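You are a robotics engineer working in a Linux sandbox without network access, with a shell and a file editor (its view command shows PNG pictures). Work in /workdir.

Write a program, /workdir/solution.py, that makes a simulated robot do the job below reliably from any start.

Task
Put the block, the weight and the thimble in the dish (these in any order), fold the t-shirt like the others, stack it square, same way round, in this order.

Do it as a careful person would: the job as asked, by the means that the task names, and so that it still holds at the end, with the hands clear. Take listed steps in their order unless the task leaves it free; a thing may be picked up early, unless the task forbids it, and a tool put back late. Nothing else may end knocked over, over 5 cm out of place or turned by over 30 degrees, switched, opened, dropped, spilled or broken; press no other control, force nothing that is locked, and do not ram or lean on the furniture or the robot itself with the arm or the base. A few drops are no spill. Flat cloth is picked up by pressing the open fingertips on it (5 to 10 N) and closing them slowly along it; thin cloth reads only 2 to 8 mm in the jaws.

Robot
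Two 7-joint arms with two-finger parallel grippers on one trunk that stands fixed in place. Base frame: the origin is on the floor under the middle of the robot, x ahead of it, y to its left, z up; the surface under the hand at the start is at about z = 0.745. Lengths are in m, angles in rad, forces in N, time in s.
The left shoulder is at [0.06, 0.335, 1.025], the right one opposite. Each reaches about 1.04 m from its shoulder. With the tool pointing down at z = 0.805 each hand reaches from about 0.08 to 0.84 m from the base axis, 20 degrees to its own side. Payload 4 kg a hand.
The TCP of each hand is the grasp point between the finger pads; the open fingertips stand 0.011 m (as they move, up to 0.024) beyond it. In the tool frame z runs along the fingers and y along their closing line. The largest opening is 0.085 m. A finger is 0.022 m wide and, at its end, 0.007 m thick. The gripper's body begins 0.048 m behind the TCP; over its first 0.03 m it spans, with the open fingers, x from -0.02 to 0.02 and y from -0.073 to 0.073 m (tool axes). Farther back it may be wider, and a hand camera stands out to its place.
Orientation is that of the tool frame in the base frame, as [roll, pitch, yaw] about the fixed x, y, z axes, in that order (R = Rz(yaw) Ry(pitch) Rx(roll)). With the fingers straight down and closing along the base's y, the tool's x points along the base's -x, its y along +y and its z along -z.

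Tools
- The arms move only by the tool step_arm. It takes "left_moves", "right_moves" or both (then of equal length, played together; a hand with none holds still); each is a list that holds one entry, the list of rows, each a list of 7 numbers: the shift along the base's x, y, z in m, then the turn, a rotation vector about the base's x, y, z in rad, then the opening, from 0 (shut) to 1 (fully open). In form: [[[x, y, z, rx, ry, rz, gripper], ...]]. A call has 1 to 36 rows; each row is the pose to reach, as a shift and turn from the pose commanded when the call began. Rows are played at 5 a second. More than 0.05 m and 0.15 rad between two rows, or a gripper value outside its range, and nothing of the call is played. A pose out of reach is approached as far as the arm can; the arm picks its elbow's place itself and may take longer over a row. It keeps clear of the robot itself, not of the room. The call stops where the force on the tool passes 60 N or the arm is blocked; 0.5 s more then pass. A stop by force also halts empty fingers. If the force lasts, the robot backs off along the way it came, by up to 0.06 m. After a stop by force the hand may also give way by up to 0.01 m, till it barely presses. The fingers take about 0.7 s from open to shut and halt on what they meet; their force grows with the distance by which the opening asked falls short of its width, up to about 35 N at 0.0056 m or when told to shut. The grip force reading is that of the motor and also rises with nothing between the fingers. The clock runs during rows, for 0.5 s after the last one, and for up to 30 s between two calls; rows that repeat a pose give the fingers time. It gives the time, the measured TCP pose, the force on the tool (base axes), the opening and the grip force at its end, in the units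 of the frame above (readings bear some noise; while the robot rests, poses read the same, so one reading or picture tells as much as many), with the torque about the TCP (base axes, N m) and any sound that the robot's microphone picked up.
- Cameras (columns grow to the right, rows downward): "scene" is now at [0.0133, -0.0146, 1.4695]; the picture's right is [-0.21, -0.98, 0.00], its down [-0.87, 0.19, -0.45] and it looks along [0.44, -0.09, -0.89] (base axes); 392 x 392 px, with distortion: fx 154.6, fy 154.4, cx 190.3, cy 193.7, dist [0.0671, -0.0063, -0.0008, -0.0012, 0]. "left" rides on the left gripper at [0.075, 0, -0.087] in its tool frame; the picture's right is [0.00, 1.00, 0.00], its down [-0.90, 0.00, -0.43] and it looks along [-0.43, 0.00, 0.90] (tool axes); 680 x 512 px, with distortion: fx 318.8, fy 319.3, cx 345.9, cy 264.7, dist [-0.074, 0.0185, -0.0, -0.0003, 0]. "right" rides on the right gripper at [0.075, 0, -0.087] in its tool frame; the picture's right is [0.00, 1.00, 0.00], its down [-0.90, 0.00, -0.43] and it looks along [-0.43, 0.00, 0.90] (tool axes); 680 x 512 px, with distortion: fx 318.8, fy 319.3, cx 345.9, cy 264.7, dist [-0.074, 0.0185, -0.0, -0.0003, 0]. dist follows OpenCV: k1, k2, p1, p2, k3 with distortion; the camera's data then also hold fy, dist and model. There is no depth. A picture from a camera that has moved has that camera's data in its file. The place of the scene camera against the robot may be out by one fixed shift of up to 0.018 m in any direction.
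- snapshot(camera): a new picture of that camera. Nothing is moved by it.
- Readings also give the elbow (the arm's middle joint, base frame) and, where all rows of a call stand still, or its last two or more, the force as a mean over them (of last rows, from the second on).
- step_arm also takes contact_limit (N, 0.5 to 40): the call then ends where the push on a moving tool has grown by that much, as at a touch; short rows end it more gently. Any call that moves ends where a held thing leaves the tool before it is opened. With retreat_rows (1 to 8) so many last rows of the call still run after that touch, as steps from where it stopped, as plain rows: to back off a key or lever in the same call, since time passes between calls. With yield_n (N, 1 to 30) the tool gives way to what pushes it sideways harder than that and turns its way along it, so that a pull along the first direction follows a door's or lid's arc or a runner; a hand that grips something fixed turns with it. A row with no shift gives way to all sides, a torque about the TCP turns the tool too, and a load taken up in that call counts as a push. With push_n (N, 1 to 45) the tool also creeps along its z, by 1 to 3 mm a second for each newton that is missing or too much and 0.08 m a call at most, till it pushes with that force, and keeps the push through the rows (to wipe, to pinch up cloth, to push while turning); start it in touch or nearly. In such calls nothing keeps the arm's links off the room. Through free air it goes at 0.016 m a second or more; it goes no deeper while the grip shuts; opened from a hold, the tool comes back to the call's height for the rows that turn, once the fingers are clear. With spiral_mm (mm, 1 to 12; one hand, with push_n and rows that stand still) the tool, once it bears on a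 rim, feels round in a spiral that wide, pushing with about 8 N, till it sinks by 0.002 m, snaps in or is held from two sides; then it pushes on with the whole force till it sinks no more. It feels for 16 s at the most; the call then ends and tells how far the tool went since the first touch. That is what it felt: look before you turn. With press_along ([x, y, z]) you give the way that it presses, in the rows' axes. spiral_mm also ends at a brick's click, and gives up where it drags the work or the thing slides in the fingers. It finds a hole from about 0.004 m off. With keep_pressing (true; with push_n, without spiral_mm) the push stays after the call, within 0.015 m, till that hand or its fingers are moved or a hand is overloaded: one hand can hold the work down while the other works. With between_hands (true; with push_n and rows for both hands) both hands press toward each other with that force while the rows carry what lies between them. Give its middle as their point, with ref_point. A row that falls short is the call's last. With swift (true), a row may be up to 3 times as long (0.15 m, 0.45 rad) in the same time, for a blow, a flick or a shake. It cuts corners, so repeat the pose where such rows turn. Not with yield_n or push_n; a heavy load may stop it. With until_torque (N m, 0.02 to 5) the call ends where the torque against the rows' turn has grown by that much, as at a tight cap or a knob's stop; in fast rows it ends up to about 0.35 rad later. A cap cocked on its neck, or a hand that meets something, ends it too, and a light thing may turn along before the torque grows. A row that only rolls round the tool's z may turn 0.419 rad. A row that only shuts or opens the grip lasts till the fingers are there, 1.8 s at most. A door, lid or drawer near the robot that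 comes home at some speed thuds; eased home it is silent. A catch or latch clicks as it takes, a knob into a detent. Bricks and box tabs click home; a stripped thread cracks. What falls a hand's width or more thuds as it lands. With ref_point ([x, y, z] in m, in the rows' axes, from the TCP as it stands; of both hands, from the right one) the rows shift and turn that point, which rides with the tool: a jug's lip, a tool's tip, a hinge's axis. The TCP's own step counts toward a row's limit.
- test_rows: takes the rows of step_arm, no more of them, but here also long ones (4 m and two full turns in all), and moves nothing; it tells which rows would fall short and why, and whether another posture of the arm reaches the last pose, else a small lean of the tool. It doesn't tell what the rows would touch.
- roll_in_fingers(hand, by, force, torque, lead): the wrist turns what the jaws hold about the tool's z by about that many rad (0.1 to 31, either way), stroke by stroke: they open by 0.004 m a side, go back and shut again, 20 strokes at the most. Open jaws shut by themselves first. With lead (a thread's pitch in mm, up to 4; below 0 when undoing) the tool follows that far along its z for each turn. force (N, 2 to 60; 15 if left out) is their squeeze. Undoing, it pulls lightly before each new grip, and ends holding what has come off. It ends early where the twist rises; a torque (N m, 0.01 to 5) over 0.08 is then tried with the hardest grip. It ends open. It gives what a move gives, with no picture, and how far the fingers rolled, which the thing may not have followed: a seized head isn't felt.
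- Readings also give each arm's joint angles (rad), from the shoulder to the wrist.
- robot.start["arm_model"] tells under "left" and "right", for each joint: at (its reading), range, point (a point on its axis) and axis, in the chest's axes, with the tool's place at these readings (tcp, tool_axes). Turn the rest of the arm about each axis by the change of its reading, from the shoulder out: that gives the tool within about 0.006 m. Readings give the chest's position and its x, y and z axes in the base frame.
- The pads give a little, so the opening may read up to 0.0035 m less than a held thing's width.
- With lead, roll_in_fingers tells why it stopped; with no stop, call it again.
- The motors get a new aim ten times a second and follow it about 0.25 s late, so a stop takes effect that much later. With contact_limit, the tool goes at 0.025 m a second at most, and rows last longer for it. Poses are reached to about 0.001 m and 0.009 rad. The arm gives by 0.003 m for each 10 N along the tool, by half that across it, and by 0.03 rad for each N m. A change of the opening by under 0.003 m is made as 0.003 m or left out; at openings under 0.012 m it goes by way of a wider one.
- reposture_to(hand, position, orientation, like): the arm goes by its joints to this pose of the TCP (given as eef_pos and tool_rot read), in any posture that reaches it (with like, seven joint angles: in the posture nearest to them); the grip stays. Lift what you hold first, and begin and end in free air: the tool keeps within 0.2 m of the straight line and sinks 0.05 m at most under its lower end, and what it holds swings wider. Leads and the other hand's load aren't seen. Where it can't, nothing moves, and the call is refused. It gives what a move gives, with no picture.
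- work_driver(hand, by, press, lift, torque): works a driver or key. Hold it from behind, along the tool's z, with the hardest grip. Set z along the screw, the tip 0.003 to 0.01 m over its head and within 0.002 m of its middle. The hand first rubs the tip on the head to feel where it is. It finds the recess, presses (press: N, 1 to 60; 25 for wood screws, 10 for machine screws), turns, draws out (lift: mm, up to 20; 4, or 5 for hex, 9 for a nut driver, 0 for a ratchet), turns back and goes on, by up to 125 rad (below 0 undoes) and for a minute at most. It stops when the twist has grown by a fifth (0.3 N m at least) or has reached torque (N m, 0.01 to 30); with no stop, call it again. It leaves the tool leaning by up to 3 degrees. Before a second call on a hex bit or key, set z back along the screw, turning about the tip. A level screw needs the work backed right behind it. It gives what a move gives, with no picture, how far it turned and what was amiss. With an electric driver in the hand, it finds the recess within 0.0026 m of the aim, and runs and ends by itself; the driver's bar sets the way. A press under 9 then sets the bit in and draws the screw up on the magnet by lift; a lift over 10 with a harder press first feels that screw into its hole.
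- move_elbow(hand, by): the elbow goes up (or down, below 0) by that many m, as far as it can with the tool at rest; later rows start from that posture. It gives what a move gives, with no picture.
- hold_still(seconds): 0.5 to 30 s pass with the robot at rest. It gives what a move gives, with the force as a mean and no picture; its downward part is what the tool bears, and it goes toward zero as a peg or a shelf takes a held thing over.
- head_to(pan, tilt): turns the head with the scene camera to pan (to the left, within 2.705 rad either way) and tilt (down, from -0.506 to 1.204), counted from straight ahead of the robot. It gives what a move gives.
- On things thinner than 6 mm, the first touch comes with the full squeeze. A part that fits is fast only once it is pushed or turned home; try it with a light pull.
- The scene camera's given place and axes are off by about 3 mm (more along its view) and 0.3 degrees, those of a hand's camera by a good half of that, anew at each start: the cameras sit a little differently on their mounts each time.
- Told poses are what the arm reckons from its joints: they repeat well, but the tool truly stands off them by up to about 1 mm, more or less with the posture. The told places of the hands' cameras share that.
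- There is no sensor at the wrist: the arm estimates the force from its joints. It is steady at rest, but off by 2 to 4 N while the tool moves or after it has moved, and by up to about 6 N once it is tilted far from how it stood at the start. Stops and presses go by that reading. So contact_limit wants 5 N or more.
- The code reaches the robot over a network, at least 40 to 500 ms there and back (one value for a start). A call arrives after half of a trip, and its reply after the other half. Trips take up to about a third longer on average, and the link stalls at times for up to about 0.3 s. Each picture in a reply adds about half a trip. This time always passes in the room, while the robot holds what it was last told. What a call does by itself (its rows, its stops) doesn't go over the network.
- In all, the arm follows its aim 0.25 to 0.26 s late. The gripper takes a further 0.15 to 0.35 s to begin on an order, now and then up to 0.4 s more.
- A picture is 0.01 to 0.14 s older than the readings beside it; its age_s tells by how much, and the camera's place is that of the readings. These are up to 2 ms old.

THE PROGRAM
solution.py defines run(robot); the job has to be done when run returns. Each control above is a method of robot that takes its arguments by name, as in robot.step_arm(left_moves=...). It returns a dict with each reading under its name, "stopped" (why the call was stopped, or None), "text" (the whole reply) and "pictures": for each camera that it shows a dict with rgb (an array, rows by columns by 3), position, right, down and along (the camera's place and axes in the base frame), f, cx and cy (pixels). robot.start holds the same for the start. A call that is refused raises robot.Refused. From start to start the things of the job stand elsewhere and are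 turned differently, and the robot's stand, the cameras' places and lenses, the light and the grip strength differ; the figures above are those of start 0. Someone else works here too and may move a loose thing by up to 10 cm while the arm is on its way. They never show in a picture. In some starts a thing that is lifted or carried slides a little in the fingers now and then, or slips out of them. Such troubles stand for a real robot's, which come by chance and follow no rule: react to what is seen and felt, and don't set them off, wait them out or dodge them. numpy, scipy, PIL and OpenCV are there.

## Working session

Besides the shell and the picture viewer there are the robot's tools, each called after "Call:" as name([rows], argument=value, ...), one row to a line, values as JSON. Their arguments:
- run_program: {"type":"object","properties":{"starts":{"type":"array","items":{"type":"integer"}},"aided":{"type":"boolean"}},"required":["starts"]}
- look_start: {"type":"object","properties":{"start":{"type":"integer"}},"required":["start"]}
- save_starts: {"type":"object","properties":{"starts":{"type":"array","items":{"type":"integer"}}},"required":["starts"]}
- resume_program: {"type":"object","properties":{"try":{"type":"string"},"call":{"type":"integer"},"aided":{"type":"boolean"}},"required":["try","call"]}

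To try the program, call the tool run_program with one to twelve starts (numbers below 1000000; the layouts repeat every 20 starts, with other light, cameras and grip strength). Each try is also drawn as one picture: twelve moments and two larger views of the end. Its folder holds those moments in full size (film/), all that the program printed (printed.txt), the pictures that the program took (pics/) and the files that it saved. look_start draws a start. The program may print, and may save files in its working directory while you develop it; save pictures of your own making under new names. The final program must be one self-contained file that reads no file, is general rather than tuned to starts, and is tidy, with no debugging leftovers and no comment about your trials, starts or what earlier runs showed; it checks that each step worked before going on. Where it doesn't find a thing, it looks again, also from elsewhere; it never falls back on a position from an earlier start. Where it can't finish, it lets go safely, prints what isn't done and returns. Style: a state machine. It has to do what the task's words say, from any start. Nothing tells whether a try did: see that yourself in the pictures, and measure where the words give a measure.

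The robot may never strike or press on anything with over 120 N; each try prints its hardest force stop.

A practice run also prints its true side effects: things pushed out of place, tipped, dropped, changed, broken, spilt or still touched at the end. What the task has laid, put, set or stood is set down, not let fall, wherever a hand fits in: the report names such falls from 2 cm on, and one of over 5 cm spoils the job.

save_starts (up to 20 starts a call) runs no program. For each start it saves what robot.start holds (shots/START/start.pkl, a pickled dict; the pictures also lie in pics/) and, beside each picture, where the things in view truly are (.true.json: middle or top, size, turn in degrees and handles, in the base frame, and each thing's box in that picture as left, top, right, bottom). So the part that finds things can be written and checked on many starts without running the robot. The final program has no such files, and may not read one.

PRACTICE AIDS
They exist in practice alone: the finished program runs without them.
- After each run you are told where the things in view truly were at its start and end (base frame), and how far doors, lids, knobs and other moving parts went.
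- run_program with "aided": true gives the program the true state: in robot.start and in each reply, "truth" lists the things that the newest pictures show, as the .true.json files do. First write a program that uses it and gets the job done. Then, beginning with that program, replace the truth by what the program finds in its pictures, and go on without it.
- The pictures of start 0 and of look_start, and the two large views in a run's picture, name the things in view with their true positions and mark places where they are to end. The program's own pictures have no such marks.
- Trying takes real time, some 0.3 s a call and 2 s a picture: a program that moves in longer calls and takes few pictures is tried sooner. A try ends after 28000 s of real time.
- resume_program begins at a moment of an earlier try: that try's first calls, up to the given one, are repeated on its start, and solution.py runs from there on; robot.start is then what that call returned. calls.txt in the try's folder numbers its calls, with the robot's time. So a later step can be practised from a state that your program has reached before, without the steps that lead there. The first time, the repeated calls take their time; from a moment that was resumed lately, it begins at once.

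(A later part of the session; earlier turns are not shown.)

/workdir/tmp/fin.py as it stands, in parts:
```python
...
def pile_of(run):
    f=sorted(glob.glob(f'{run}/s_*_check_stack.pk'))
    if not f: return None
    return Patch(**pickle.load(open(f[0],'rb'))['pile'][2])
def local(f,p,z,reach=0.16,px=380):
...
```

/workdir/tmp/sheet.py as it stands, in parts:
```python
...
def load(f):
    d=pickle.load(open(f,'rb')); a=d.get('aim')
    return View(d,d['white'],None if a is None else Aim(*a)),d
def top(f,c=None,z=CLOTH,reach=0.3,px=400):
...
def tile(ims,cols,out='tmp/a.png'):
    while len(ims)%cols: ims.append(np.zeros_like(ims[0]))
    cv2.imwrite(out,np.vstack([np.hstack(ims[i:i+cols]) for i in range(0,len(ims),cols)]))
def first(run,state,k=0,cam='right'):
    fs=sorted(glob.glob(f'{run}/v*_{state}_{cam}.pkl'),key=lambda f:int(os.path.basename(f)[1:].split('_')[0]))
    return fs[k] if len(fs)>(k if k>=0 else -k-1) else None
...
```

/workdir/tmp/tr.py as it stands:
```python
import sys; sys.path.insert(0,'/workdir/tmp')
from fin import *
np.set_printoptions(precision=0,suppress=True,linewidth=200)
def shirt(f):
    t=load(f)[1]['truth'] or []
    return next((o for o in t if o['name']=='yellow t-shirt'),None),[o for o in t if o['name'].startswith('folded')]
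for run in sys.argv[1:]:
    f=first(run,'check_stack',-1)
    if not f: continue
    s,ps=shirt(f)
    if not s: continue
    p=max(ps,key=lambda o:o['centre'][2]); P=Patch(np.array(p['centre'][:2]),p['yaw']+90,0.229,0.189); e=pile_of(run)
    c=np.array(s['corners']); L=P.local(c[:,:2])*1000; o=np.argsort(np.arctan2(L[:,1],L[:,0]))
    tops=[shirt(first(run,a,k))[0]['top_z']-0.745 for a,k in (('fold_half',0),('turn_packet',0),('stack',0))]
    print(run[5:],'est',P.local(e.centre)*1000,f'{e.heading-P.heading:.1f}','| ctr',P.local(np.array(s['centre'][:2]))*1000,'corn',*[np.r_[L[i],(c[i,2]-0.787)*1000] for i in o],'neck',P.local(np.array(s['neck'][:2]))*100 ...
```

Call:
run_program(starts=[47,61,48,90,40,44,49,51,52,53,55,58], aided=true)

```text
start 47: the program ran to its end; ended at 261 s after 131 calls; force stops 0; side effects: none; picture: runs/034_start47/film.png
truly, at the start (base frame, m): block middle [0.377, -0.167, 0.766], turned -87.0 degrees; dish top [0.397, 0.123, 0.749], turned -90.0 degrees; weight middle [0.51, -0.258, 0.765], turned 89.0 degrees; thimble middle [0.487, -0.077, 0.761], turned 90.0 degrees; yellow t-shirt middle [0.518, -0.167, 0.747], its own corners (two of the hem, then the upper outer ends) [[0.287, -0.333, 0.747], [0.287, 0.0, 0.747], [0.633, 0.086, 0.748], [0.633, -0.419, 0.748]], the middle of its top edge [0.721, -0.167, 0.747], 100% lying open; dish middle [0.397, 0.123, 0.755], turned -90.0 degrees; folded yellow t-shirt middle [0.502, -0.568, 0.776], turned -102.0 degrees; folded yellow t-shirt middle [0.511, -0.569, 0.755], turned -105.0 degrees
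truly, at the end (base frame, m): block middle [0.392, 0.141, 0.766], turned 180.0 degrees; dish top [0.397, 0.123, 0.749], turned -90.0 degrees; weight middle [0.36, 0.096, 0.767], turned 89.0 degrees; yellow t-shirt middle [0.502, -0.561, 0.799], its own corners (two of the hem, then the upper outer ends) [[0.597, -0.546, 0.796], [0.591, -0.607, 0.792], [0.559, -0.518, 0.8], [0.532, -0.625, 0.798]], the middle of its top edge [0.616, -0.584, 0.786], 26% lying open; folded yellow t-shirt middle [0.501, -0.563, 0.776], turned -99.0 degrees; folded yellow t-shirt middle [0.511, -0.567, 0.755], turned -103.0 degrees; dish middle [0.397, 0.123, 0.755], turned -90.0 degrees

fold_left c49  p4.4,2.3 d4.4,2.3
fold_right c69  p2.3,4.8 d2.3,4.8
fold_half c82  p6.3,7.1 d6.3,7.1
turn_packet c97 (0.572,-0.075 h-0.7 0.225x0.173)
ease_pile c105 
stack c112 (0.490,-0.104 h0.0 0.218x0.172) p8.0,7.1 d7.6,6.7 stray -4 neck[116.  -0.]
check_stack c128 (0.499,-0.110 h0.2 0.221x0.175)end c131 real=1401

start 61: the program ran to its end; ended at 260 s after 126 calls; force stops 0; side effects: none; picture: runs/034_start61/film.png
truly, at the start (base frame, m): block middle [0.327, -0.217, 0.766], turned -87.0 degrees; dish top [0.347, 0.073, 0.749], turned -90.0 degrees; weight middle [0.457, -0.307, 0.765], turned 90.0 degrees; thimble middle [0.437, -0.127, 0.761], turned 90.0 degrees; yellow t-shirt middle [0.468, -0.217, 0.747], its own corners (two of the hem, then the upper outer ends) [[0.237, -0.384, 0.747], [0.237, -0.051, 0.747], [0.583, 0.035, 0.748], [0.583, -0.469, 0.748]], the middle of its top edge [0.671, -0.217, 0.747], 100% lying open; dish middle [0.347, 0.073, 0.755], turned -90.0 degrees; folded yellow t-shirt middle [0.392, -0.597, 0.776], turned -80.0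 degrees; folded yellow t-shirt middle [0.403, -0.585, 0.755], turned -83.0 degrees
truly, at the end (base frame, m): block middle [0.34, 0.094, 0.766], turned 179.0 degrees; dish top [0.347, 0.073, 0.749], turned -90.0 degrees; weight middle [0.306, 0.049, 0.767], turned 90.0 degrees; thimble middle [0.394, 0.041, 0.761], turned 91.0 degrees; yellow t-shirt middle [0.383, -0.602, 0.802], its own corners (two of the hem, then the upper outer ends) [[0.464, -0.544, 0.796], [0.494, -0.626, 0.795], [0.425, -0.544, 0.801], [0.431, -0.627, 0.798]], the middle of its top edge [0.497, -0.586, 0.789], 26% lying open; folded yellow t-shirt middle [0.392, -0.597, 0.776], turned -80.0 degrees; folded yellow t-shirt middle [0.403, -0.585, 0.755], turned -83.0 degrees; dish middle [0.347, 0.073, 0.755], turned -90.0 degrees

fold_left c49  p4.4,4.1 d4.4,4.1
fold_right c69  p5.3,6.0 d4.8,3.6
fold_half c82  p6.8,6.5 d6.8,6.5
turn_packet c97 (0.570,-0.112 h0.2 0.225x0.171)
ease_pile c105 
stack c107 (0.490,-0.151 h0.0 0.218x0.171) p8.3,7.1 d7.7,6.8 stray -11 neck[109. -10.]
check_stack c123 (0.490,-0.160 h0.8 0.220x0.166)end c126 real=1479

start 48: the program ran to its end; ended at 265 s after 127 calls; force stops 0; side effects: none; picture: runs/034_start48/film.png
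truly, at the start (base frame, m): block middle [0.427, -0.217, 0.766], turned -87.0 degrees; dish top [0.447, 0.073, 0.749], turned -90.0 degrees; weight middle [0.549, -0.308, 0.765], turned 91.0 degrees; thimble middle [0.537, -0.127, 0.761], turned 90.0 degrees; yellow t-shirt middle [0.568, -0.217, 0.747], its own corners (two of the hem, then the upper outer ends) [[0.337, -0.384, 0.747], [0.337, -0.051, 0.747], [0.683, 0.035, 0.748], [0.683, -0.469, 0.748]], the middle of its top edge [0.771, -0.217, 0.747], 100% lying open; dish middle [0.447, 0.073, 0.755], turned -90.0 degrees; folded yellow t-shirt middle [0.458, -0.605, 0.776], turned -84.0 degrees; folded yellow t-shirt middle [0.47, -0.596, 0.755], turned -86.0 degrees
truly, at the end (base frame, m): block middle [0.441, 0.093, 0.766], turned 178.0 degrees; dish top [0.447, 0.073, 0.749], turned -90.0 degrees; weight middle [0.406, 0.05, 0.767], turned 91.0 degrees; thimble middle [0.493, 0.041, 0.761], turned 90.0 degrees; yellow t-shirt middle [0.446, -0.599, 0.801], its own corners (two of the hem, then the upper outer ends) [[0.537, -0.55, 0.798], [0.567, -0.626, 0.797], [0.474, -0.525, 0.81], [0.488, -0.644, 0.797]], the middle of its top edge [0.555, -0.566, 0.792], 26% lying open; folded yellow t-shirt middle [0.458, -0.605, 0.776], turned -84.0 degrees; folded yellow t-shirt middle [0.47, -0.596, 0.755], turned -86.0 degrees; dish middle [0.447, 0.073, 0.755], turned -90.0 degrees

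fold_left c49  p4.4,4.0 d4.4,3.6
fold_right c69  p3.6,5.2 d3.2,4.8
fold_half c82  p6.8,6.4 d6.8,6.4
turn_packet c97 (0.565,-0.110 h0.2 0.225x0.173)
ease_pile c106 
stack c108 (0.490,-0.153 h0.0 0.215x0.173) p8.8,8.0 d8.8,7.2 stray 1 neck[103.  26.]
check_stack c124 (0.495,-0.158 h-1.0 0.218x0.174)end c127 real=1488

start 90: the program ran to its end; ended at 373 s after 155 calls; force stops 0; side effects: none; picture: runs/034_start90/film.png
truly, at the start (base frame, m): block middle [0.477, -0.167, 0.766], turned -87.0 degrees; dish top [0.497, 0.123, 0.749], turned -90.0 degrees; weight middle [0.607, -0.257, 0.765], turned 90.0 degrees; thimble middle [0.587, -0.077, 0.761], turned 90.0 degrees; yellow t-shirt middle [0.618, -0.167, 0.747], its own corners (two of the hem, then the upper outer ends) [[0.387, -0.333, 0.747], [0.387, 0.0, 0.747], [0.733, 0.086, 0.748], [0.733, -0.419, 0.748]], the middle of its top edge [0.821, -0.167, 0.747], 100% lying open; dish middle [0.497, 0.123, 0.755], turned -90.0 degrees; folded yellow t-shirt middle [0.595, -0.56, 0.776], turned -108.0 degrees; folded yellow t-shirt middle [0.604, -0.558, 0.755], turned -111.0 degrees
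truly, at the end (base frame, m): block middle [0.491, 0.145, 0.766], turned 180.0 degrees; dish top [0.497, 0.123, 0.749], turned -90.0 degrees; weight middle [0.457, 0.091, 0.767], turned 52.0 degrees; thimble middle [0.546, 0.091, 0.761], turned 89.0 degrees; yellow t-shirt middle [0.588, -0.524, 0.801], its own corners (two of the hem, then the upper outer ends) [[0.675, -0.486, 0.795], [0.688, -0.573, 0.792], [0.643, -0.472, 0.802], [0.62, -0.582, 0.797]], the middle of its top edge [0.709, -0.521, 0.788], 27% lying open; folded yellow t-shirt middle [0.597, -0.529, 0.776], turned -90.0 degrees; folded yellow t-shirt middle [0.608, -0.529, 0.755], turned -94.0 degrees; dish middle [0.497, 0.123, 0.755], turned -90.0 degrees
clear_thing: the weight slipped out of the fingers
clear_thing: the weight slipped out of the fingers

fold_left c70  p3.2,4.7 d3.2,4.3
fold_right c90  p3.2,4.3 d2.9,4.0
fold_half c103  p6.1,6.5 d6.1,6.5
turn_packet c118 (0.567,-0.068 h-1.9 0.225x0.170)
ease_pile c127 
stack c136 (0.490,-0.103 h0.0 0.220x0.172) p7.2,6.8 d7.2,6.8 stray -3 neck[117.   6.]
check_stack c152 (0.484,-0.103 h0.0 0.221x0.170)end c155 real=1703

start 40: the program ran to its end; ended at 290 s after 125 calls; force stops 0; side effects: none; picture: runs/034_start40/film.png
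truly, at the start (base frame, m): block middle [0.377, -0.117, 0.766], turned -87.0 degrees; dish top [0.397, 0.173, 0.749], turned -90.0 degrees; weight middle [0.507, -0.207, 0.765], turned 90.0 degrees; thimble middle [0.487, -0.025, 0.761], turned 93.0 degrees; yellow t-shirt middle [0.518, -0.117, 0.747], its own corners (two of the hem, then the upper outer ends) [[0.287, -0.283, 0.747], [0.287, 0.05, 0.747], [0.633, 0.136, 0.748], [0.633, -0.369, 0.748]], the middle of its top edge [0.721, -0.117, 0.747], 100% lying open; dish middle [0.397, 0.173, 0.755], turned -90.0 degrees; folded yellow t-shirt middle [0.424, -0.479, 0.776], turned -98.0 degrees; folded yellow t-shirt middle [0.434, -0.482, 0.755], turned -100.0 degrees
truly, at the end (base frame, m): block middle [0.391, 0.19, 0.766], turned -180.0 degrees; dish top [0.397, 0.173, 0.749], turned -90.0 degrees; weight middle [0.364, 0.143, 0.767], turned 90.0 degrees; yellow t-shirt middle [0.419, -0.477, 0.8], its own corners (two of the hem, then the upper outer ends) [[0.53, -0.426, 0.794], [0.513, -0.536, 0.792], [0.46, -0.421, 0.803], [0.445, -0.539, 0.796]], the middle of its top edge [0.534, -0.49, 0.788], 27% lying open; folded yellow t-shirt middle [0.424, -0.479, 0.776], turned -98.0 degrees; folded yellow t-shirt middle [0.434, -0.482, 0.755], turned -100.0 degrees; dish middle [0.397, 0.173, 0.755], turned -90.0 degrees

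fold_left c47  p4.0,2.9 d4.0,2.4
fold_right c67  p3.6,4.3 d3.6,4.3
fold_half c80  p6.5,6.5 d6.5,6.5
turn_packet c95 (0.567,-0.071 h0.4 0.225x0.173)
ease_pile c104 
stack c106 (0.490,-0.072 h0.0 0.219x0.171) p7.9,6.5 d7.6,6.5 stray -2 neck[115.  -1.]
check_stack c122 (0.491,-0.070 h0.0 0.216x0.171)end c125 real=1540

start 44: the program ran to its end; ended at 234 s after 119 calls; force stops 0; side effects: none; picture: runs/034_start44/film.png
truly, at the start (base frame, m): block middle [0.477, -0.067, 0.766], turned -87.0 degrees; dish top [0.497, 0.223, 0.749], turned -90.0 degrees; weight middle [0.602, -0.154, 0.765], turned 89.0 degrees; thimble middle [0.586, 0.025, 0.761], turned 91.0 degrees; yellow t-shirt middle [0.618, -0.067, 0.747], its own corners (two of the hem, then the upper outer ends) [[0.387, -0.233, 0.747], [0.386, 0.1, 0.747], [0.733, 0.186, 0.748], [0.733, -0.319, 0.748]], the middle of its top edge [0.821, -0.067, 0.747], 100% lying open; dish middle [0.497, 0.223, 0.755], turned -90.0 degrees; folded yellow t-shirt middle [0.504, -0.412, 0.776], turned -81.0 degrees; folded yellow t-shirt middle [0.516, -0.4, 0.755], turned -84.0 degrees
truly, at the end (base frame, m): block middle [0.501, 0.242, 0.766], turned 0.0 degrees; dish top [0.497, 0.223, 0.749], turned -90.0 degrees; weight middle [0.458, 0.197, 0.767], turned 87.0 degrees; yellow t-shirt middle [0.498, -0.409, 0.8], its own corners (two of the hem, then the upper outer ends) [[0.585, -0.346, 0.793], [0.607, -0.419, 0.797], [0.547, -0.351, 0.805], [0.532, -0.453, 0.798]], the middle of its top edge [0.613, -0.383, 0.789], 26% lying open; folded yellow t-shirt middle [0.504, -0.412, 0.776], turned -81.0 degrees; folded yellow t-shirt middle [0.516, -0.4, 0.755], turned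 -84.0 degrees; dish middle [0.497, 0.223, 0.755], turned -90.0 degrees

fold_left c48  p4.4,5.6 d4.4,3.6
fold_right c61  p2.4,4.4 d2.4,4.0
fold_half c74  p6.8,6.4 d6.8,6.4
turn_packet c89 (0.570,-0.069 h0.7 0.225x0.171)
ease_pile c98 
stack c100 (0.490,-0.068 h0.0 0.217x0.171) p8.8,7.6 d8.0,7.2 stray 2 neck[115.   8.]
check_stack c116 (0.496,-0.069 h2.1 0.217x0.174)end c119 real=1333

start 49: the program ran to its end; ended at 241 s after 123 calls; force stops 0; side effects: none; picture: runs/034_start49/film.png
truly, at the start (base frame, m): block middle [0.377, -0.067, 0.766], turned -87.0 degrees; dish top [0.397, 0.223, 0.749], turned -90.0 degrees; weight middle [0.507, -0.157, 0.765], turned 90.0 degrees; thimble middle [0.487, 0.023, 0.761], turned 90.0 degrees; yellow t-shirt middle [0.518, -0.067, 0.747], its own corners (two of the hem, then the upper outer ends) [[0.287, -0.234, 0.747], [0.287, 0.099, 0.747], [0.633, 0.185, 0.748], [0.633, -0.319, 0.748]], the middle of its top edge [0.721, -0.067, 0.747], 100% lying open; dish middle [0.397, 0.223, 0.755], turned -90.0 degrees; folded yellow t-shirt middle [0.469, -0.442, 0.776], turned -92.0 degrees; folded yellow t-shirt middle [0.479, -0.441, 0.755], turned -94.0 degrees
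truly, at the end (base frame, m): block middle [0.392, 0.247, 0.766], turned 180.0 degrees; dish top [0.397, 0.223, 0.749], turned -90.0 degrees; weight middle [0.356, 0.193, 0.767], turned 90.0 degrees; yellow t-shirt middle [0.462, -0.441, 0.798], its own corners (two of the hem, then the upper outer ends) [[0.561, -0.402, 0.792], [0.567, -0.49, 0.793], [0.508, -0.395, 0.801], [0.478, -0.499, 0.797]], the middle of its top edge [0.58, -0.433, 0.788], 27% lying open; folded yellow t-shirt middle [0.469, -0.442, 0.776], turned -92.0 degrees; folded yellow t-shirt middle [0.479, -0.441, 0.755], turned -94.0 degrees; dish middle [0.397, 0.223, 0.755], turned -90.0 degrees

fold_left c46  p3.9,3.9 d3.6,2.9
fold_right c66  p2.3,4.4 d2.3,3.9
fold_half c79  p6.5,5.7 d6.5,5.7
turn_packet c94 (0.571,-0.065 h0.7 0.225x0.180)
ease_pile c102 
stack c104 (0.490,-0.064 h0.0 0.218x0.178) p7.5,6.8 d7.3,6.5 stray -7 neck[111.  10.]
check_stack c120 (0.495,-0.068 h2.7 0.217x0.177)end c123 real=1403

start 51: the program ran to its end; ended at 249 s after 123 calls; force stops 0; side effects: none; picture: runs/034_start51/film.png
truly, at the start (base frame, m): block middle [0.377, -0.067, 0.766], turned -87.0 degrees; dish top [0.397, 0.223, 0.749], turned -90.0 degrees; weight middle [0.507, -0.157, 0.765], turned 90.0 degrees; thimble middle [0.487, 0.023, 0.761], turned 90.0 degrees; yellow t-shirt middle [0.518, -0.067, 0.747], its own corners (two of the hem, then the upper outer ends) [[0.287, -0.234, 0.747], [0.287, 0.099, 0.747], [0.633, 0.185, 0.748], [0.633, -0.319, 0.748]], the middle of its top edge [0.721, -0.067, 0.747], 100% lying open; dish middle [0.397, 0.223, 0.755], turned -90.0 degrees; folded yellow t-shirt middle [0.465, -0.462, 0.776], turned -92.0 degrees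; folded yellow t-shirt middle [0.475, -0.461, 0.755], turned -94.0 degrees
truly, at the end (base frame, m): block middle [0.392, 0.244, 0.766], turned 180.0 degrees; dish top [0.397, 0.223, 0.749], turned -90.0 degrees; weight middle [0.357, 0.192, 0.767], turned 90.0 degrees; thimble middle [0.446, 0.192, 0.761], turned 90.0 degrees; yellow t-shirt middle [0.459, -0.456, 0.801], its own corners (two of the hem, then the upper outer ends) [[0.555, -0.425, 0.797], [0.57, -0.498, 0.797], [0.499, -0.389, 0.804], [0.482, -0.519, 0.799]], the middle of its top edge [0.574, -0.447, 0.79], 26% lying open; folded yellow t-shirt middle [0.465, -0.462, 0.776], turned -92.0 degrees; folded yellow t-shirt middle [0.475, -0.461, 0.755], turned -94.0 degrees; dish middle [0.397, 0.223, 0.755], turned -90.0 degrees

fold_left c46  p4.4,5.1 d4.4,4.7
fold_right c66  p2.5,4.4 d2.5,4.0
fold_half c79  p7.2,6.5 d7.2,6.5
turn_packet c94 (0.568,-0.070 h0.5 0.225x0.171)
ease_pile c102 
stack c104 (0.490,-0.071 h0.0 0.218x0.172) p7.6,7.6 d7.6,7.2 stray 10 neck[110.  17.]
check_stack c120 (0.494,-0.076 h2.8 0.218x0.171)end c123 real=1459

start 52: the program ran to its end; ended at 247 s after 119 calls; force stops 0; side effects: none; picture: runs/034_start52/film.png
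truly, at the start (base frame, m): block middle [0.477, -0.067, 0.766], turned -87.0 degrees; dish top [0.497, 0.223, 0.749], turned -90.0 degrees; weight middle [0.607, -0.157, 0.765], turned 90.0 degrees; thimble middle [0.587, 0.023, 0.761], turned 90.0 degrees; yellow t-shirt middle [0.618, -0.067, 0.747], its own corners (two of the hem, then the upper outer ends) [[0.387, -0.234, 0.747], [0.387, 0.099, 0.747], [0.733, 0.185, 0.748], [0.733, -0.319, 0.748]], the middle of its top edge [0.821, -0.067, 0.747], 100% lying open; dish middle [0.497, 0.223, 0.755], turned -90.0 degrees; folded yellow t-shirt middle [0.537, -0.447, 0.776], turned -80.0 degrees; folded yellow t-shirt middle [0.548, -0.435, 0.755], turned -83.0 degrees
truly, at the end (base frame, m): block middle [0.503, 0.25, 0.766], turned 0.0 degrees; dish top [0.497, 0.225, 0.749], turned -90.0 degrees; weight middle [0.454, 0.2, 0.767], turned 90.0 degrees; yellow t-shirt middle [0.531, -0.449, 0.799], its own corners (two of the hem, then the upper outer ends) [[0.635, -0.396, 0.794], [0.645, -0.481, 0.8], [0.558, -0.385, 0.801], [0.565, -0.501, 0.796]], the middle of its top edge [0.64, -0.431, 0.795], 26% lying open; folded yellow t-shirt middle [0.537, -0.447, 0.776], turned -80.0 degrees; folded yellow t-shirt middle [0.548, -0.435, 0.755], turned -83.0 degrees; dish middle [0.497, 0.225, 0.755], turned -90.0 degrees

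fold_left c48  p4.0,4.8 d3.6,4.4
fold_right c61  p4.4,4.0 d4.4,3.6
fold_half c74  p6.4,5.2 d6.4,5.2
turn_packet c89 (0.567,-0.065 h0.0 0.225x0.171)
ease_pile c98 
stack c100 (0.490,-0.063 h0.0 0.214x0.172) p7.2,7.2 d6.8,6.8 stray -16 neck[106.  -7.]
check_stack c116 (0.491,-0.059 h1.0 0.215x0.170)end c119 real=1430

start 53: the program ran to its end; ended at 284 s after 124 calls; force stops 0; side effects: none; picture: runs/034_start53/film.png
truly, at the start (base frame, m): block middle [0.377, -0.067, 0.766], turned -87.0 degrees; dish top [0.397, 0.223, 0.749], turned -90.0 degrees; weight middle [0.507, -0.157, 0.765], turned 90.0 degrees; thimble middle [0.487, 0.023, 0.761], turned 90.0 degrees; yellow t-shirt middle [0.518, -0.067, 0.747], its own corners (two of the hem, then the upper outer ends) [[0.287, -0.233, 0.747], [0.286, 0.1, 0.747], [0.633, 0.186, 0.748], [0.633, -0.319, 0.748]], the middle of its top edge [0.721, -0.067, 0.747], 100% lying open; dish middle [0.397, 0.223, 0.755], turned -90.0 degrees; folded yellow t-shirt middle [0.402, -0.447, 0.776], turned -89.0 degrees; folded yellow t-shirt middle [0.412, -0.443, 0.755], turned -92.0 degrees
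truly, at the end (base frame, m): block middle [0.389, 0.245, 0.766], turned 180.0 degrees; dish top [0.397, 0.223, 0.749], turned -90.0 degrees; weight middle [0.358, 0.192, 0.767], turned 90.0 degrees; yellow t-shirt middle [0.391, -0.442, 0.8], its own corners (two of the hem, then the upper outer ends) [[0.479, -0.402, 0.793], [0.489, -0.479, 0.794], [0.446, -0.426, 0.802], [0.429, -0.496, 0.796]], the middle of its top edge [0.508, -0.44, 0.788], 27% lying open; folded yellow t-shirt middle [0.402, -0.447, 0.776], turned -89.0 degrees; folded yellow t-shirt middle [0.412, -0.443, 0.755], turned -92.0 degrees; dish middle [0.397, 0.223, 0.755], turned -90.0 degrees

fold_left c46  p3.6,3.2 d3.6,3.2
fold_right c66  p2.4,3.2 d2.4,3.2
fold_half c79  p6.4,6.0 d6.4,6.0
turn_packet c94 (0.572,-0.066 h0.3 0.225x0.175)
ease_pile c103 
stack c105 (0.490,-0.070 h0.0 0.224x0.173) p8.0,7.2 d7.2,6.8 stray 6 neck[112.   1.]
check_stack c121 (0.487,-0.070 h-2.7 0.226x0.174)end c124 real=1514

start 55: the program ran to its end; ended at 255 s after 123 calls; force stops 0; side effects: none; picture: runs/034_start55/film.png
truly, at the start (base frame, m): block middle [0.378, -0.116, 0.766], turned -90.0 degrees; dish top [0.397, 0.173, 0.749], turned -90.0 degrees; weight middle [0.5, -0.209, 0.765], turned 91.0 degrees; thimble middle [0.487, -0.027, 0.761], turned 90.0 degrees; yellow t-shirt middle [0.518, -0.117, 0.747], its own corners (two of the hem, then the upper outer ends) [[0.287, -0.283, 0.747], [0.287, 0.05, 0.747], [0.633, 0.136, 0.748], [0.633, -0.369, 0.748]], the middle of its top edge [0.721, -0.117, 0.747], 100% lying open; dish middle [0.397, 0.173, 0.755], turned -90.0 degrees; folded yellow t-shirt middle [0.421, -0.509, 0.776], turned -83.0 degrees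; folded yellow t-shirt middle [0.433, -0.499, 0.755], turned -85.0 degrees
truly, at the end (base frame, m): block middle [0.392, 0.196, 0.766], turned -179.0 degrees; dish top [0.397, 0.173, 0.749], turned -90.0 degrees; weight middle [0.355, 0.144, 0.767], turned 89.0 degrees; thimble middle [0.447, 0.142, 0.761], turned 89.0 degrees; yellow t-shirt middle [0.422, -0.508, 0.799], its own corners (two of the hem, then the upper outer ends) [[0.512, -0.459, 0.794], [0.525, -0.542, 0.792], [0.471, -0.45, 0.802], [0.476, -0.516, 0.792]], the middle of its top edge [0.534, -0.491, 0.787], 26% lying open; folded yellow t-shirt middle [0.421, -0.509, 0.776], turned -83.0 degrees; folded yellow t-shirt middle [0.433, -0.499, 0.755], turned -85.0 degrees; dish middle [0.397, 0.173, 0.755], turned -90.0 degrees

fold_left c46  p3.6,2.5 d3.6,2.5
fold_right c66  p2.9,4.0 d2.9,4.0
fold_half c79  p6.5,6.1 d6.5,6.1
turn_packet c94 (0.572,-0.071 h0.8 0.225x0.174)
ease_pile c102 
stack c104 (0.490,-0.072 h0.0 0.216x0.172) p7.6,7.6 d7.2,6.8 stray -6 neck[115.   1.]
check_stack c120 (0.495,-0.076 h1.0 0.218x0.172)end c123 real=1480

start 58: the program ran to its end; ended at 252 s after 119 calls; force stops 0; side effects: none; picture: runs/034_start58/film.png
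truly, at the start (base frame, m): block middle [0.477, -0.067, 0.766], turned -87.0 degrees; dish top [0.497, 0.223, 0.749], turned -90.0 degrees; weight middle [0.607, -0.157, 0.765], turned 90.0 degrees; thimble middle [0.587, 0.023, 0.761], turned 90.0 degrees; yellow t-shirt middle [0.618, -0.067, 0.747], its own corners (two of the hem, then the upper outer ends) [[0.387, -0.234, 0.747], [0.387, 0.099, 0.747], [0.733, 0.185, 0.748], [0.733, -0.319, 0.748]], the middle of its top edge [0.821, -0.067, 0.747], 100% lying open; dish middle [0.497, 0.223, 0.755], turned -90.0 degrees; folded yellow t-shirt middle [0.504, -0.465, 0.776], turned -81.0 degrees; folded yellow t-shirt middle [0.515, -0.453, 0.755], turned -83.0 degrees
truly, at the end (base frame, m): block middle [0.503, 0.241, 0.766], turned 0.0 degrees; dish top [0.497, 0.223, 0.749], turned -90.0 degrees; weight middle [0.455, 0.197, 0.767], turned 88.0 degrees; thimble middle [0.541, 0.19, 0.761], turned 90.0 degrees; yellow t-shirt middle [0.491, -0.462, 0.801], its own corners (two of the hem, then the upper outer ends) [[0.573, -0.411, 0.794], [0.591, -0.481, 0.793], [0.521, -0.396, 0.817], [0.542, -0.488, 0.797]], the middle of its top edge [0.606, -0.433, 0.788], 27% lying open; folded yellow t-shirt middle [0.504, -0.465, 0.776], turned -81.0 degrees; folded yellow t-shirt middle [0.515, -0.453, 0.755], turned -83.0 degrees; dish middle [0.497, 0.223, 0.755], turned -90.0 degrees

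fold_left c48  p4.9,4.6 d4.9,2.8
fold_right c61  p2.4,3.8 d2.4,3.8
fold_half c74  p5.9,6.3 d5.9,6.3
turn_packet c89 (0.575,-0.070 h-0.2 0.225x0.174)
ease_pile c98 
stack c100 (0.490,-0.076 h0.0 0.224x0.172) p7.3,6.6 d7.3,6.3 stray -4 neck[113.   6.]
check_stack c116 (0.490,-0.076 h0.0 0.225x0.177)end c119 real=1421
```

```bash
cd /workdir; python tmp/fin.py e runs/034_start*; python tmp/tr.py runs/034_start*
```

```text
034_start40 est [-4.  5.] 0.2 | ctr [-5.  1.] corn [-98. -83.  19.] [104. -86.  11.] [99. 93. 18.] [-97.  85.  22.] neck [110.   4.] tops [25. 38. 38.] 35 0.27
034_start44 est [-1.  4.] -0.2 | ctr [-5.  4.] corn [-96. -80.  19.] [104. -88.  17.] [105.  82.  15.] [-103.   80.   20.] neck [112.  12.] tops [31. 37. 35.] 36 0.26
034_start47 est [ 1. -0.] -1.0 | ctr [1. 2.] corn [-99. -75.  22.] [105. -93.  10.] [105.  89.   2.] [-92.  83.  21.] neck [117.  -3.] tops [34. 39. 38.] 34 0.26
034_start48 est [-2.  1.] 0.2 | ctr [-11.   7.] corn [-96. -82.  23.] [ 96. -78.   7.] [ 80. 105.   3.] [-116.   71.   23.] neck [101.  29.] tops [32. 41. 39.] 37 0.26
034_start49 est [-1.  3.] 0.3 | ctr [-7.  1.] corn [-89. -89.  22.] [106. -86.  22.] [107.  85.  11.] [-100.   87.   22.] neck [111.  13.] tops [30. 38. 37.] 33 0.27
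034_start51 est [-2.  1.] -0.1 | ctr [-6.  6.] corn [-93. -79.  26.] [109. -69.  11.] [93. 97.  8.] [-108.   75.   15.] neck [108.  19.] tops [29. 40. 38.] 35 0.26
034_start52 est [-3.  5.] -0.2 | ctr [-6. -1.] corn [-108.  -76.   24.] [  87. -101.    3.] [95. 88. 20.] [-96.  83.  22.] neck [104.  -2.] tops [42. 39. 35.] 32 0.26
034_start53 est [-5.  4.] -0.2 | ctr [-11.   5.] corn [-107.  -79.   23.] [102. -85.   6.] [97. 96.  5.] [-109.   89.   21.] neck [106.   5.] tops [29. 39. 36.] 36 0.27
034_start55 est [-0.  2.] 0.5 | ctr [1. 1.] corn [-95. -80.  21.] [105. -97.  10.] [101.  95.   4.] [-100.   80.   19.] neck [114.   4.] tops [43. 43. 35.] 30 0.26
034_start58 est [-4.  4.] 0.3 | ctr [-12.   5.] corn [-104.  -81.   15.] [105. -75.   8.] [97. 97.  3.] [-113.   76.   19.] neck [106.  16.] tops [31. 39. 39.] 37 0.27
034_start61 est [-2.  0.] -0.0 | ctr [-10.  -3.] corn [-101.  -85.   22.] [103. -85.  13.] [93. 83.  7.] [-103.   76.   18.] neck [105.  -7.] tops [44. 45. 38.] 37 0.26
034_start90 est [-4.  3.] -1.0 | ctr [-9.  5.] corn [-104.  -78.   20.] [109. -82.  14.] [104.  89.   1.] [-110.   82.   29.] neck [112.   8.] tops [31. 42. 39.] 34 0.27
```

View /workdir/tmp/a.png

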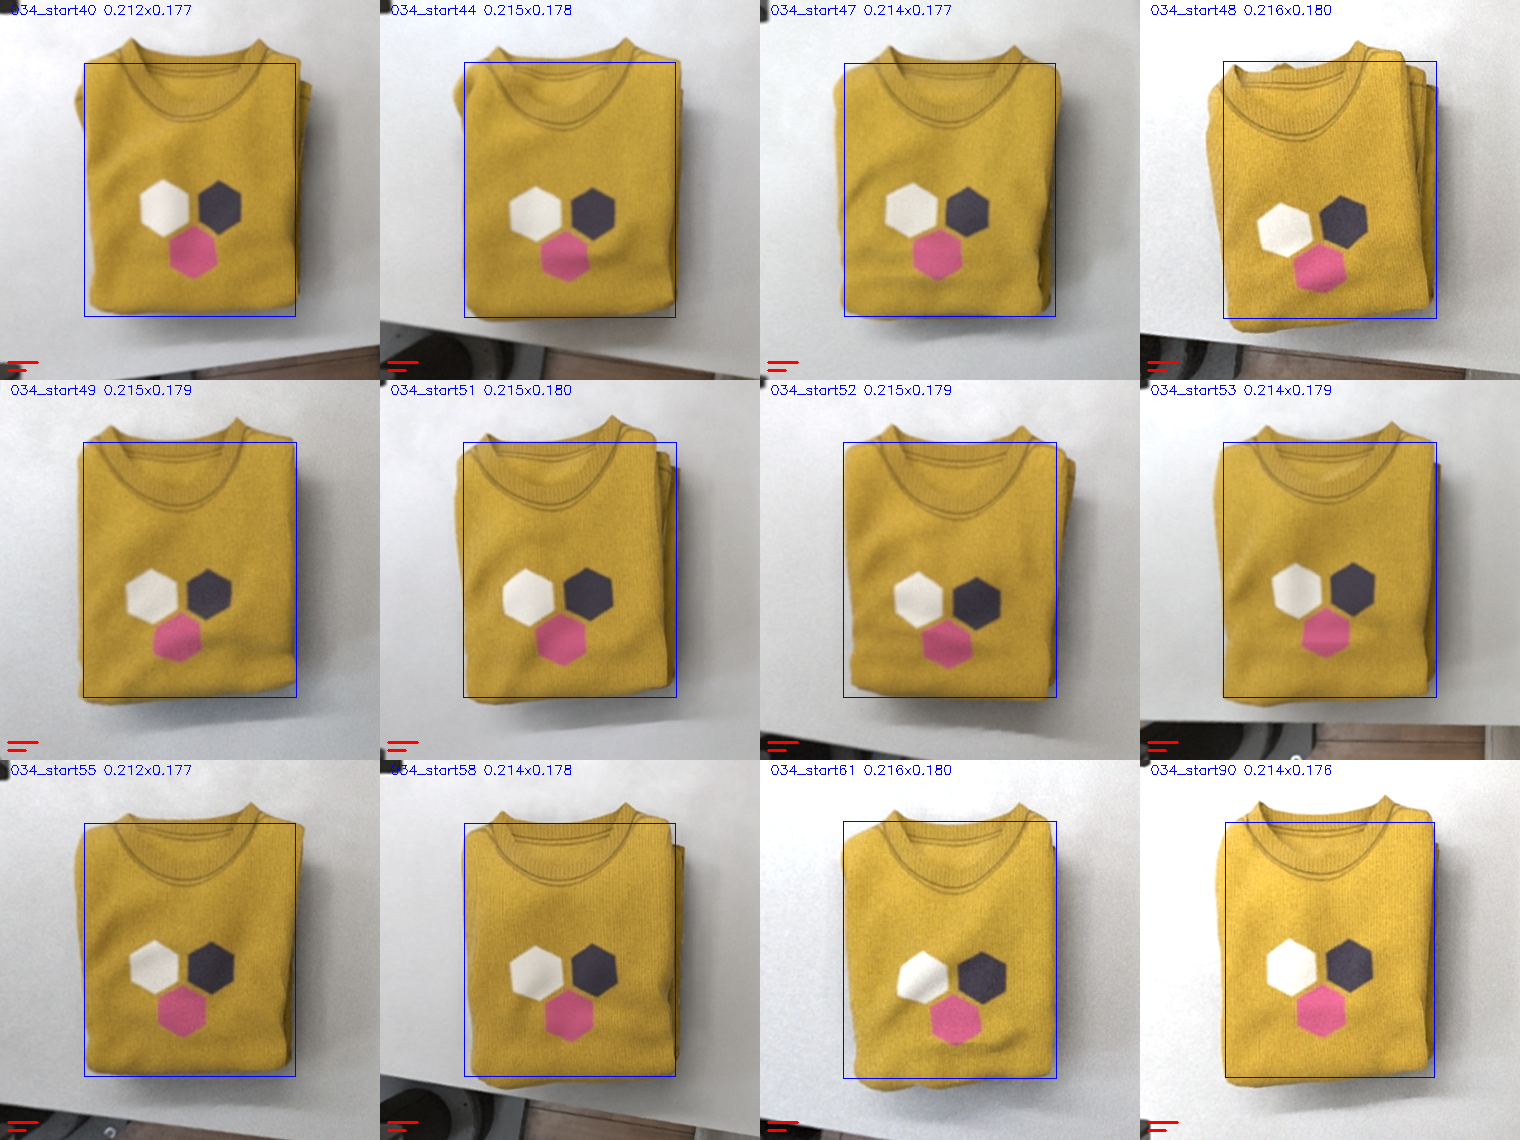

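```bash
cd /workdir; cat > tmp/sl.py <<'E'
import sys; sys.path.insert(0,'/workdir/tmp')
from fin import *
ims=[]
for run in sys.argv[1:]:
    p=pile_of(run)
    ims.append(top(first(run,'stack',0),np.array([0.49,load(first(run,'stack',0))[1]['aim'][0][1]]),0.757,0.16,380))
    ims.append(local(first(run,'stack',1,'left'),p,0.805,0.16,380))
tile(ims,4)
E
python tmp/sl.py runs/034_start{48,51,58,49,61,47,52,40}; for s in 48 51 61 47; do echo $s; grep " stack " runs/034_start$s/log.txt | sed -n 3,12p | sed 's/q\[[^]]*\]//g'; done
```

```text
48
114 stack l [ 0.585 -0.085  0.774]  w51.2 F[ 0. -1.  1.] r [ 0.588 -0.228  0.773]  w50.0 F[-0.  1.  1.] 
115 stack l [ 0.585 -0.089  0.771]  w51.6 F[-0.  2.  6.] r [ 0.589 -0.228  0.77 ]  w50.4 F[-0.  0.  6.] 
116 stack l [ 0.562 -0.093  0.773]  w8.8 F[ 1. -0.  8.] r [ 0.567 -0.228  0.775]  w8.0 F[2. 1. 6.] 
117 stack l [ 0.499 -0.091  1.022]  w8.8 F[ 1. -1. -1.] r [ 0.496 -0.228  1.022]  w7.2 F[ 0.  1. -2.] 
118 stack l [ 0.593 -0.52   1.018]  w8.0 F[ 1. -2. -1.] r [ 0.6   -0.658  1.015]  w6.8 F[0. 1. 2.] 
119 stack l [ 0.594 -0.519  0.956]  w8.0 F[ 1. -2. -1.] r [ 0.601 -0.658  0.955]  w6.8 F[1. 1. 2.] 
120 stack l [ 0.382 -0.546  0.84 ]  w7.6 F[ 0. -2.  0.] r [ 0.395 -0.68   0.839]  w6.8 F[ 0.  0. -0.] 
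51
110 stack l [ 0.581 -0.001  0.775]  w50.3 F[0. 1. 1.] r [ 0.594 -0.139  0.773]  w50.3 F[-1. -0.  0.] 
111 stack l [ 0.581 -0.004  0.772]  w50.7 F[-2.  5.  6.] r [ 0.594 -0.139  0.77 ]  w51.1 F[ 1. -1.  7.] 
112 stack l [ 0.56  -0.007  0.776]  w7.6 F[3. 0. 6.] r [ 0.573 -0.141  0.776]  w7.6 F[ 1. -1.  8.] 
113 stack l [ 0.493 -0.009  1.024]  w7.6 F[ 0.  2. -2.] r [ 0.5   -0.145  1.023]  w7.2 F[-1. -0. -1.] 
114 stack l [ 0.611 -0.4    1.024]  w7.2 F[-2.  4. -0.] r [ 0.604 -0.535  1.021]  w6.8 F[-1.  2.  1.] 
115 stack l [ 0.612 -0.4    0.964]  w7.2 F[-2.  3.  1.] r [ 0.604 -0.535  0.96 ]  w6.8 F[-2.  2. -1.] 
116 stack l [ 0.4   -0.393  0.842]  w7.2 F[-1.  2.  1.] r [ 0.395 -0.528  0.839]  w6.8 F[0. 0. 0.] 
61
113 stack l [ 0.58  -0.084  0.774]  w51.2 F[-1. -0.  1.] r [ 0.584 -0.226  0.773]  w51.2 F[ 1.  2. -1.] 
114 stack l [ 0.581 -0.088  0.772]  w49.6 F[-2.  2.  6.] r [ 0.584 -0.226  0.77 ]  w50.0 F[1. 2. 8.] 
115 stack l [ 0.558 -0.09   0.775]  w8.3 F[ 1.  1. 11.] r [ 0.563 -0.227  0.776]  w7.1 F[3. 1. 7.] 
116 stack l [ 0.492 -0.09   1.024]  w7.7 F[-0.  0. -2.] r [ 0.492 -0.229  1.024]  w6.8 F[-0.  1. -1.] 
117 stack l [ 0.524 -0.503  1.024]  w7.1 F[-2. -0.  1.] r [ 0.543 -0.639  1.024]  w6.8 F[ 1.  1. -2.] 
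118 stack l [ 0.524 -0.503  0.964]  w7.1 F[-1. -1.  1.] r [ 0.544 -0.64   0.962]  w6.8 F[1. 1. 0.] 
119 stack l [ 0.315 -0.542  0.84 ]  w7.1 F[-1. -1. -0.] r [ 0.338 -0.676  0.84 ]  w6.8 F[ 2.  1. -1.] 
47
118 stack l [ 0.589 -0.036  0.775]  w51.2 F[1. 1. 2.] r [ 0.59  -0.179  0.773]  w50.0 F[-0.  1.  2.] 
119 stack l [ 0.588 -0.039  0.772]  w51.7 F[2. 3. 5.] r [ 0.59  -0.178  0.77 ]  w50.4 F[-1. -0.  6.] 
120 stack l [ 0.568 -0.041  0.776]  w8.0 F[4. 1. 9.] r [ 0.569 -0.179  0.775]  w7.1 F[1. 2. 7.] 
121 stack l [ 0.5   -0.04   1.028]  w7.6 F[0. 2. 0.] r [ 0.499 -0.18   1.027]  w6.7 F[-2.  1. -1.] 
122 stack l [ 0.644 -0.518  1.015]  w7.1 F[-0.  1. -2.] r [ 0.617 -0.654  1.017]  w6.3 F[-2.  3.  1.] 
123 stack l [ 0.644 -0.517  0.954]  w7.1 F[0. 1. 0.] r [ 0.616 -0.654  0.957]  w6.3 F[-2.  2.  0.] 
124 stack l [ 0.447 -0.484  0.84 ]  w6.7 F[-0.  2.  2.] r [ 0.422 -0.62   0.839]  w6.3 F[-0.  0.  1.] 
```

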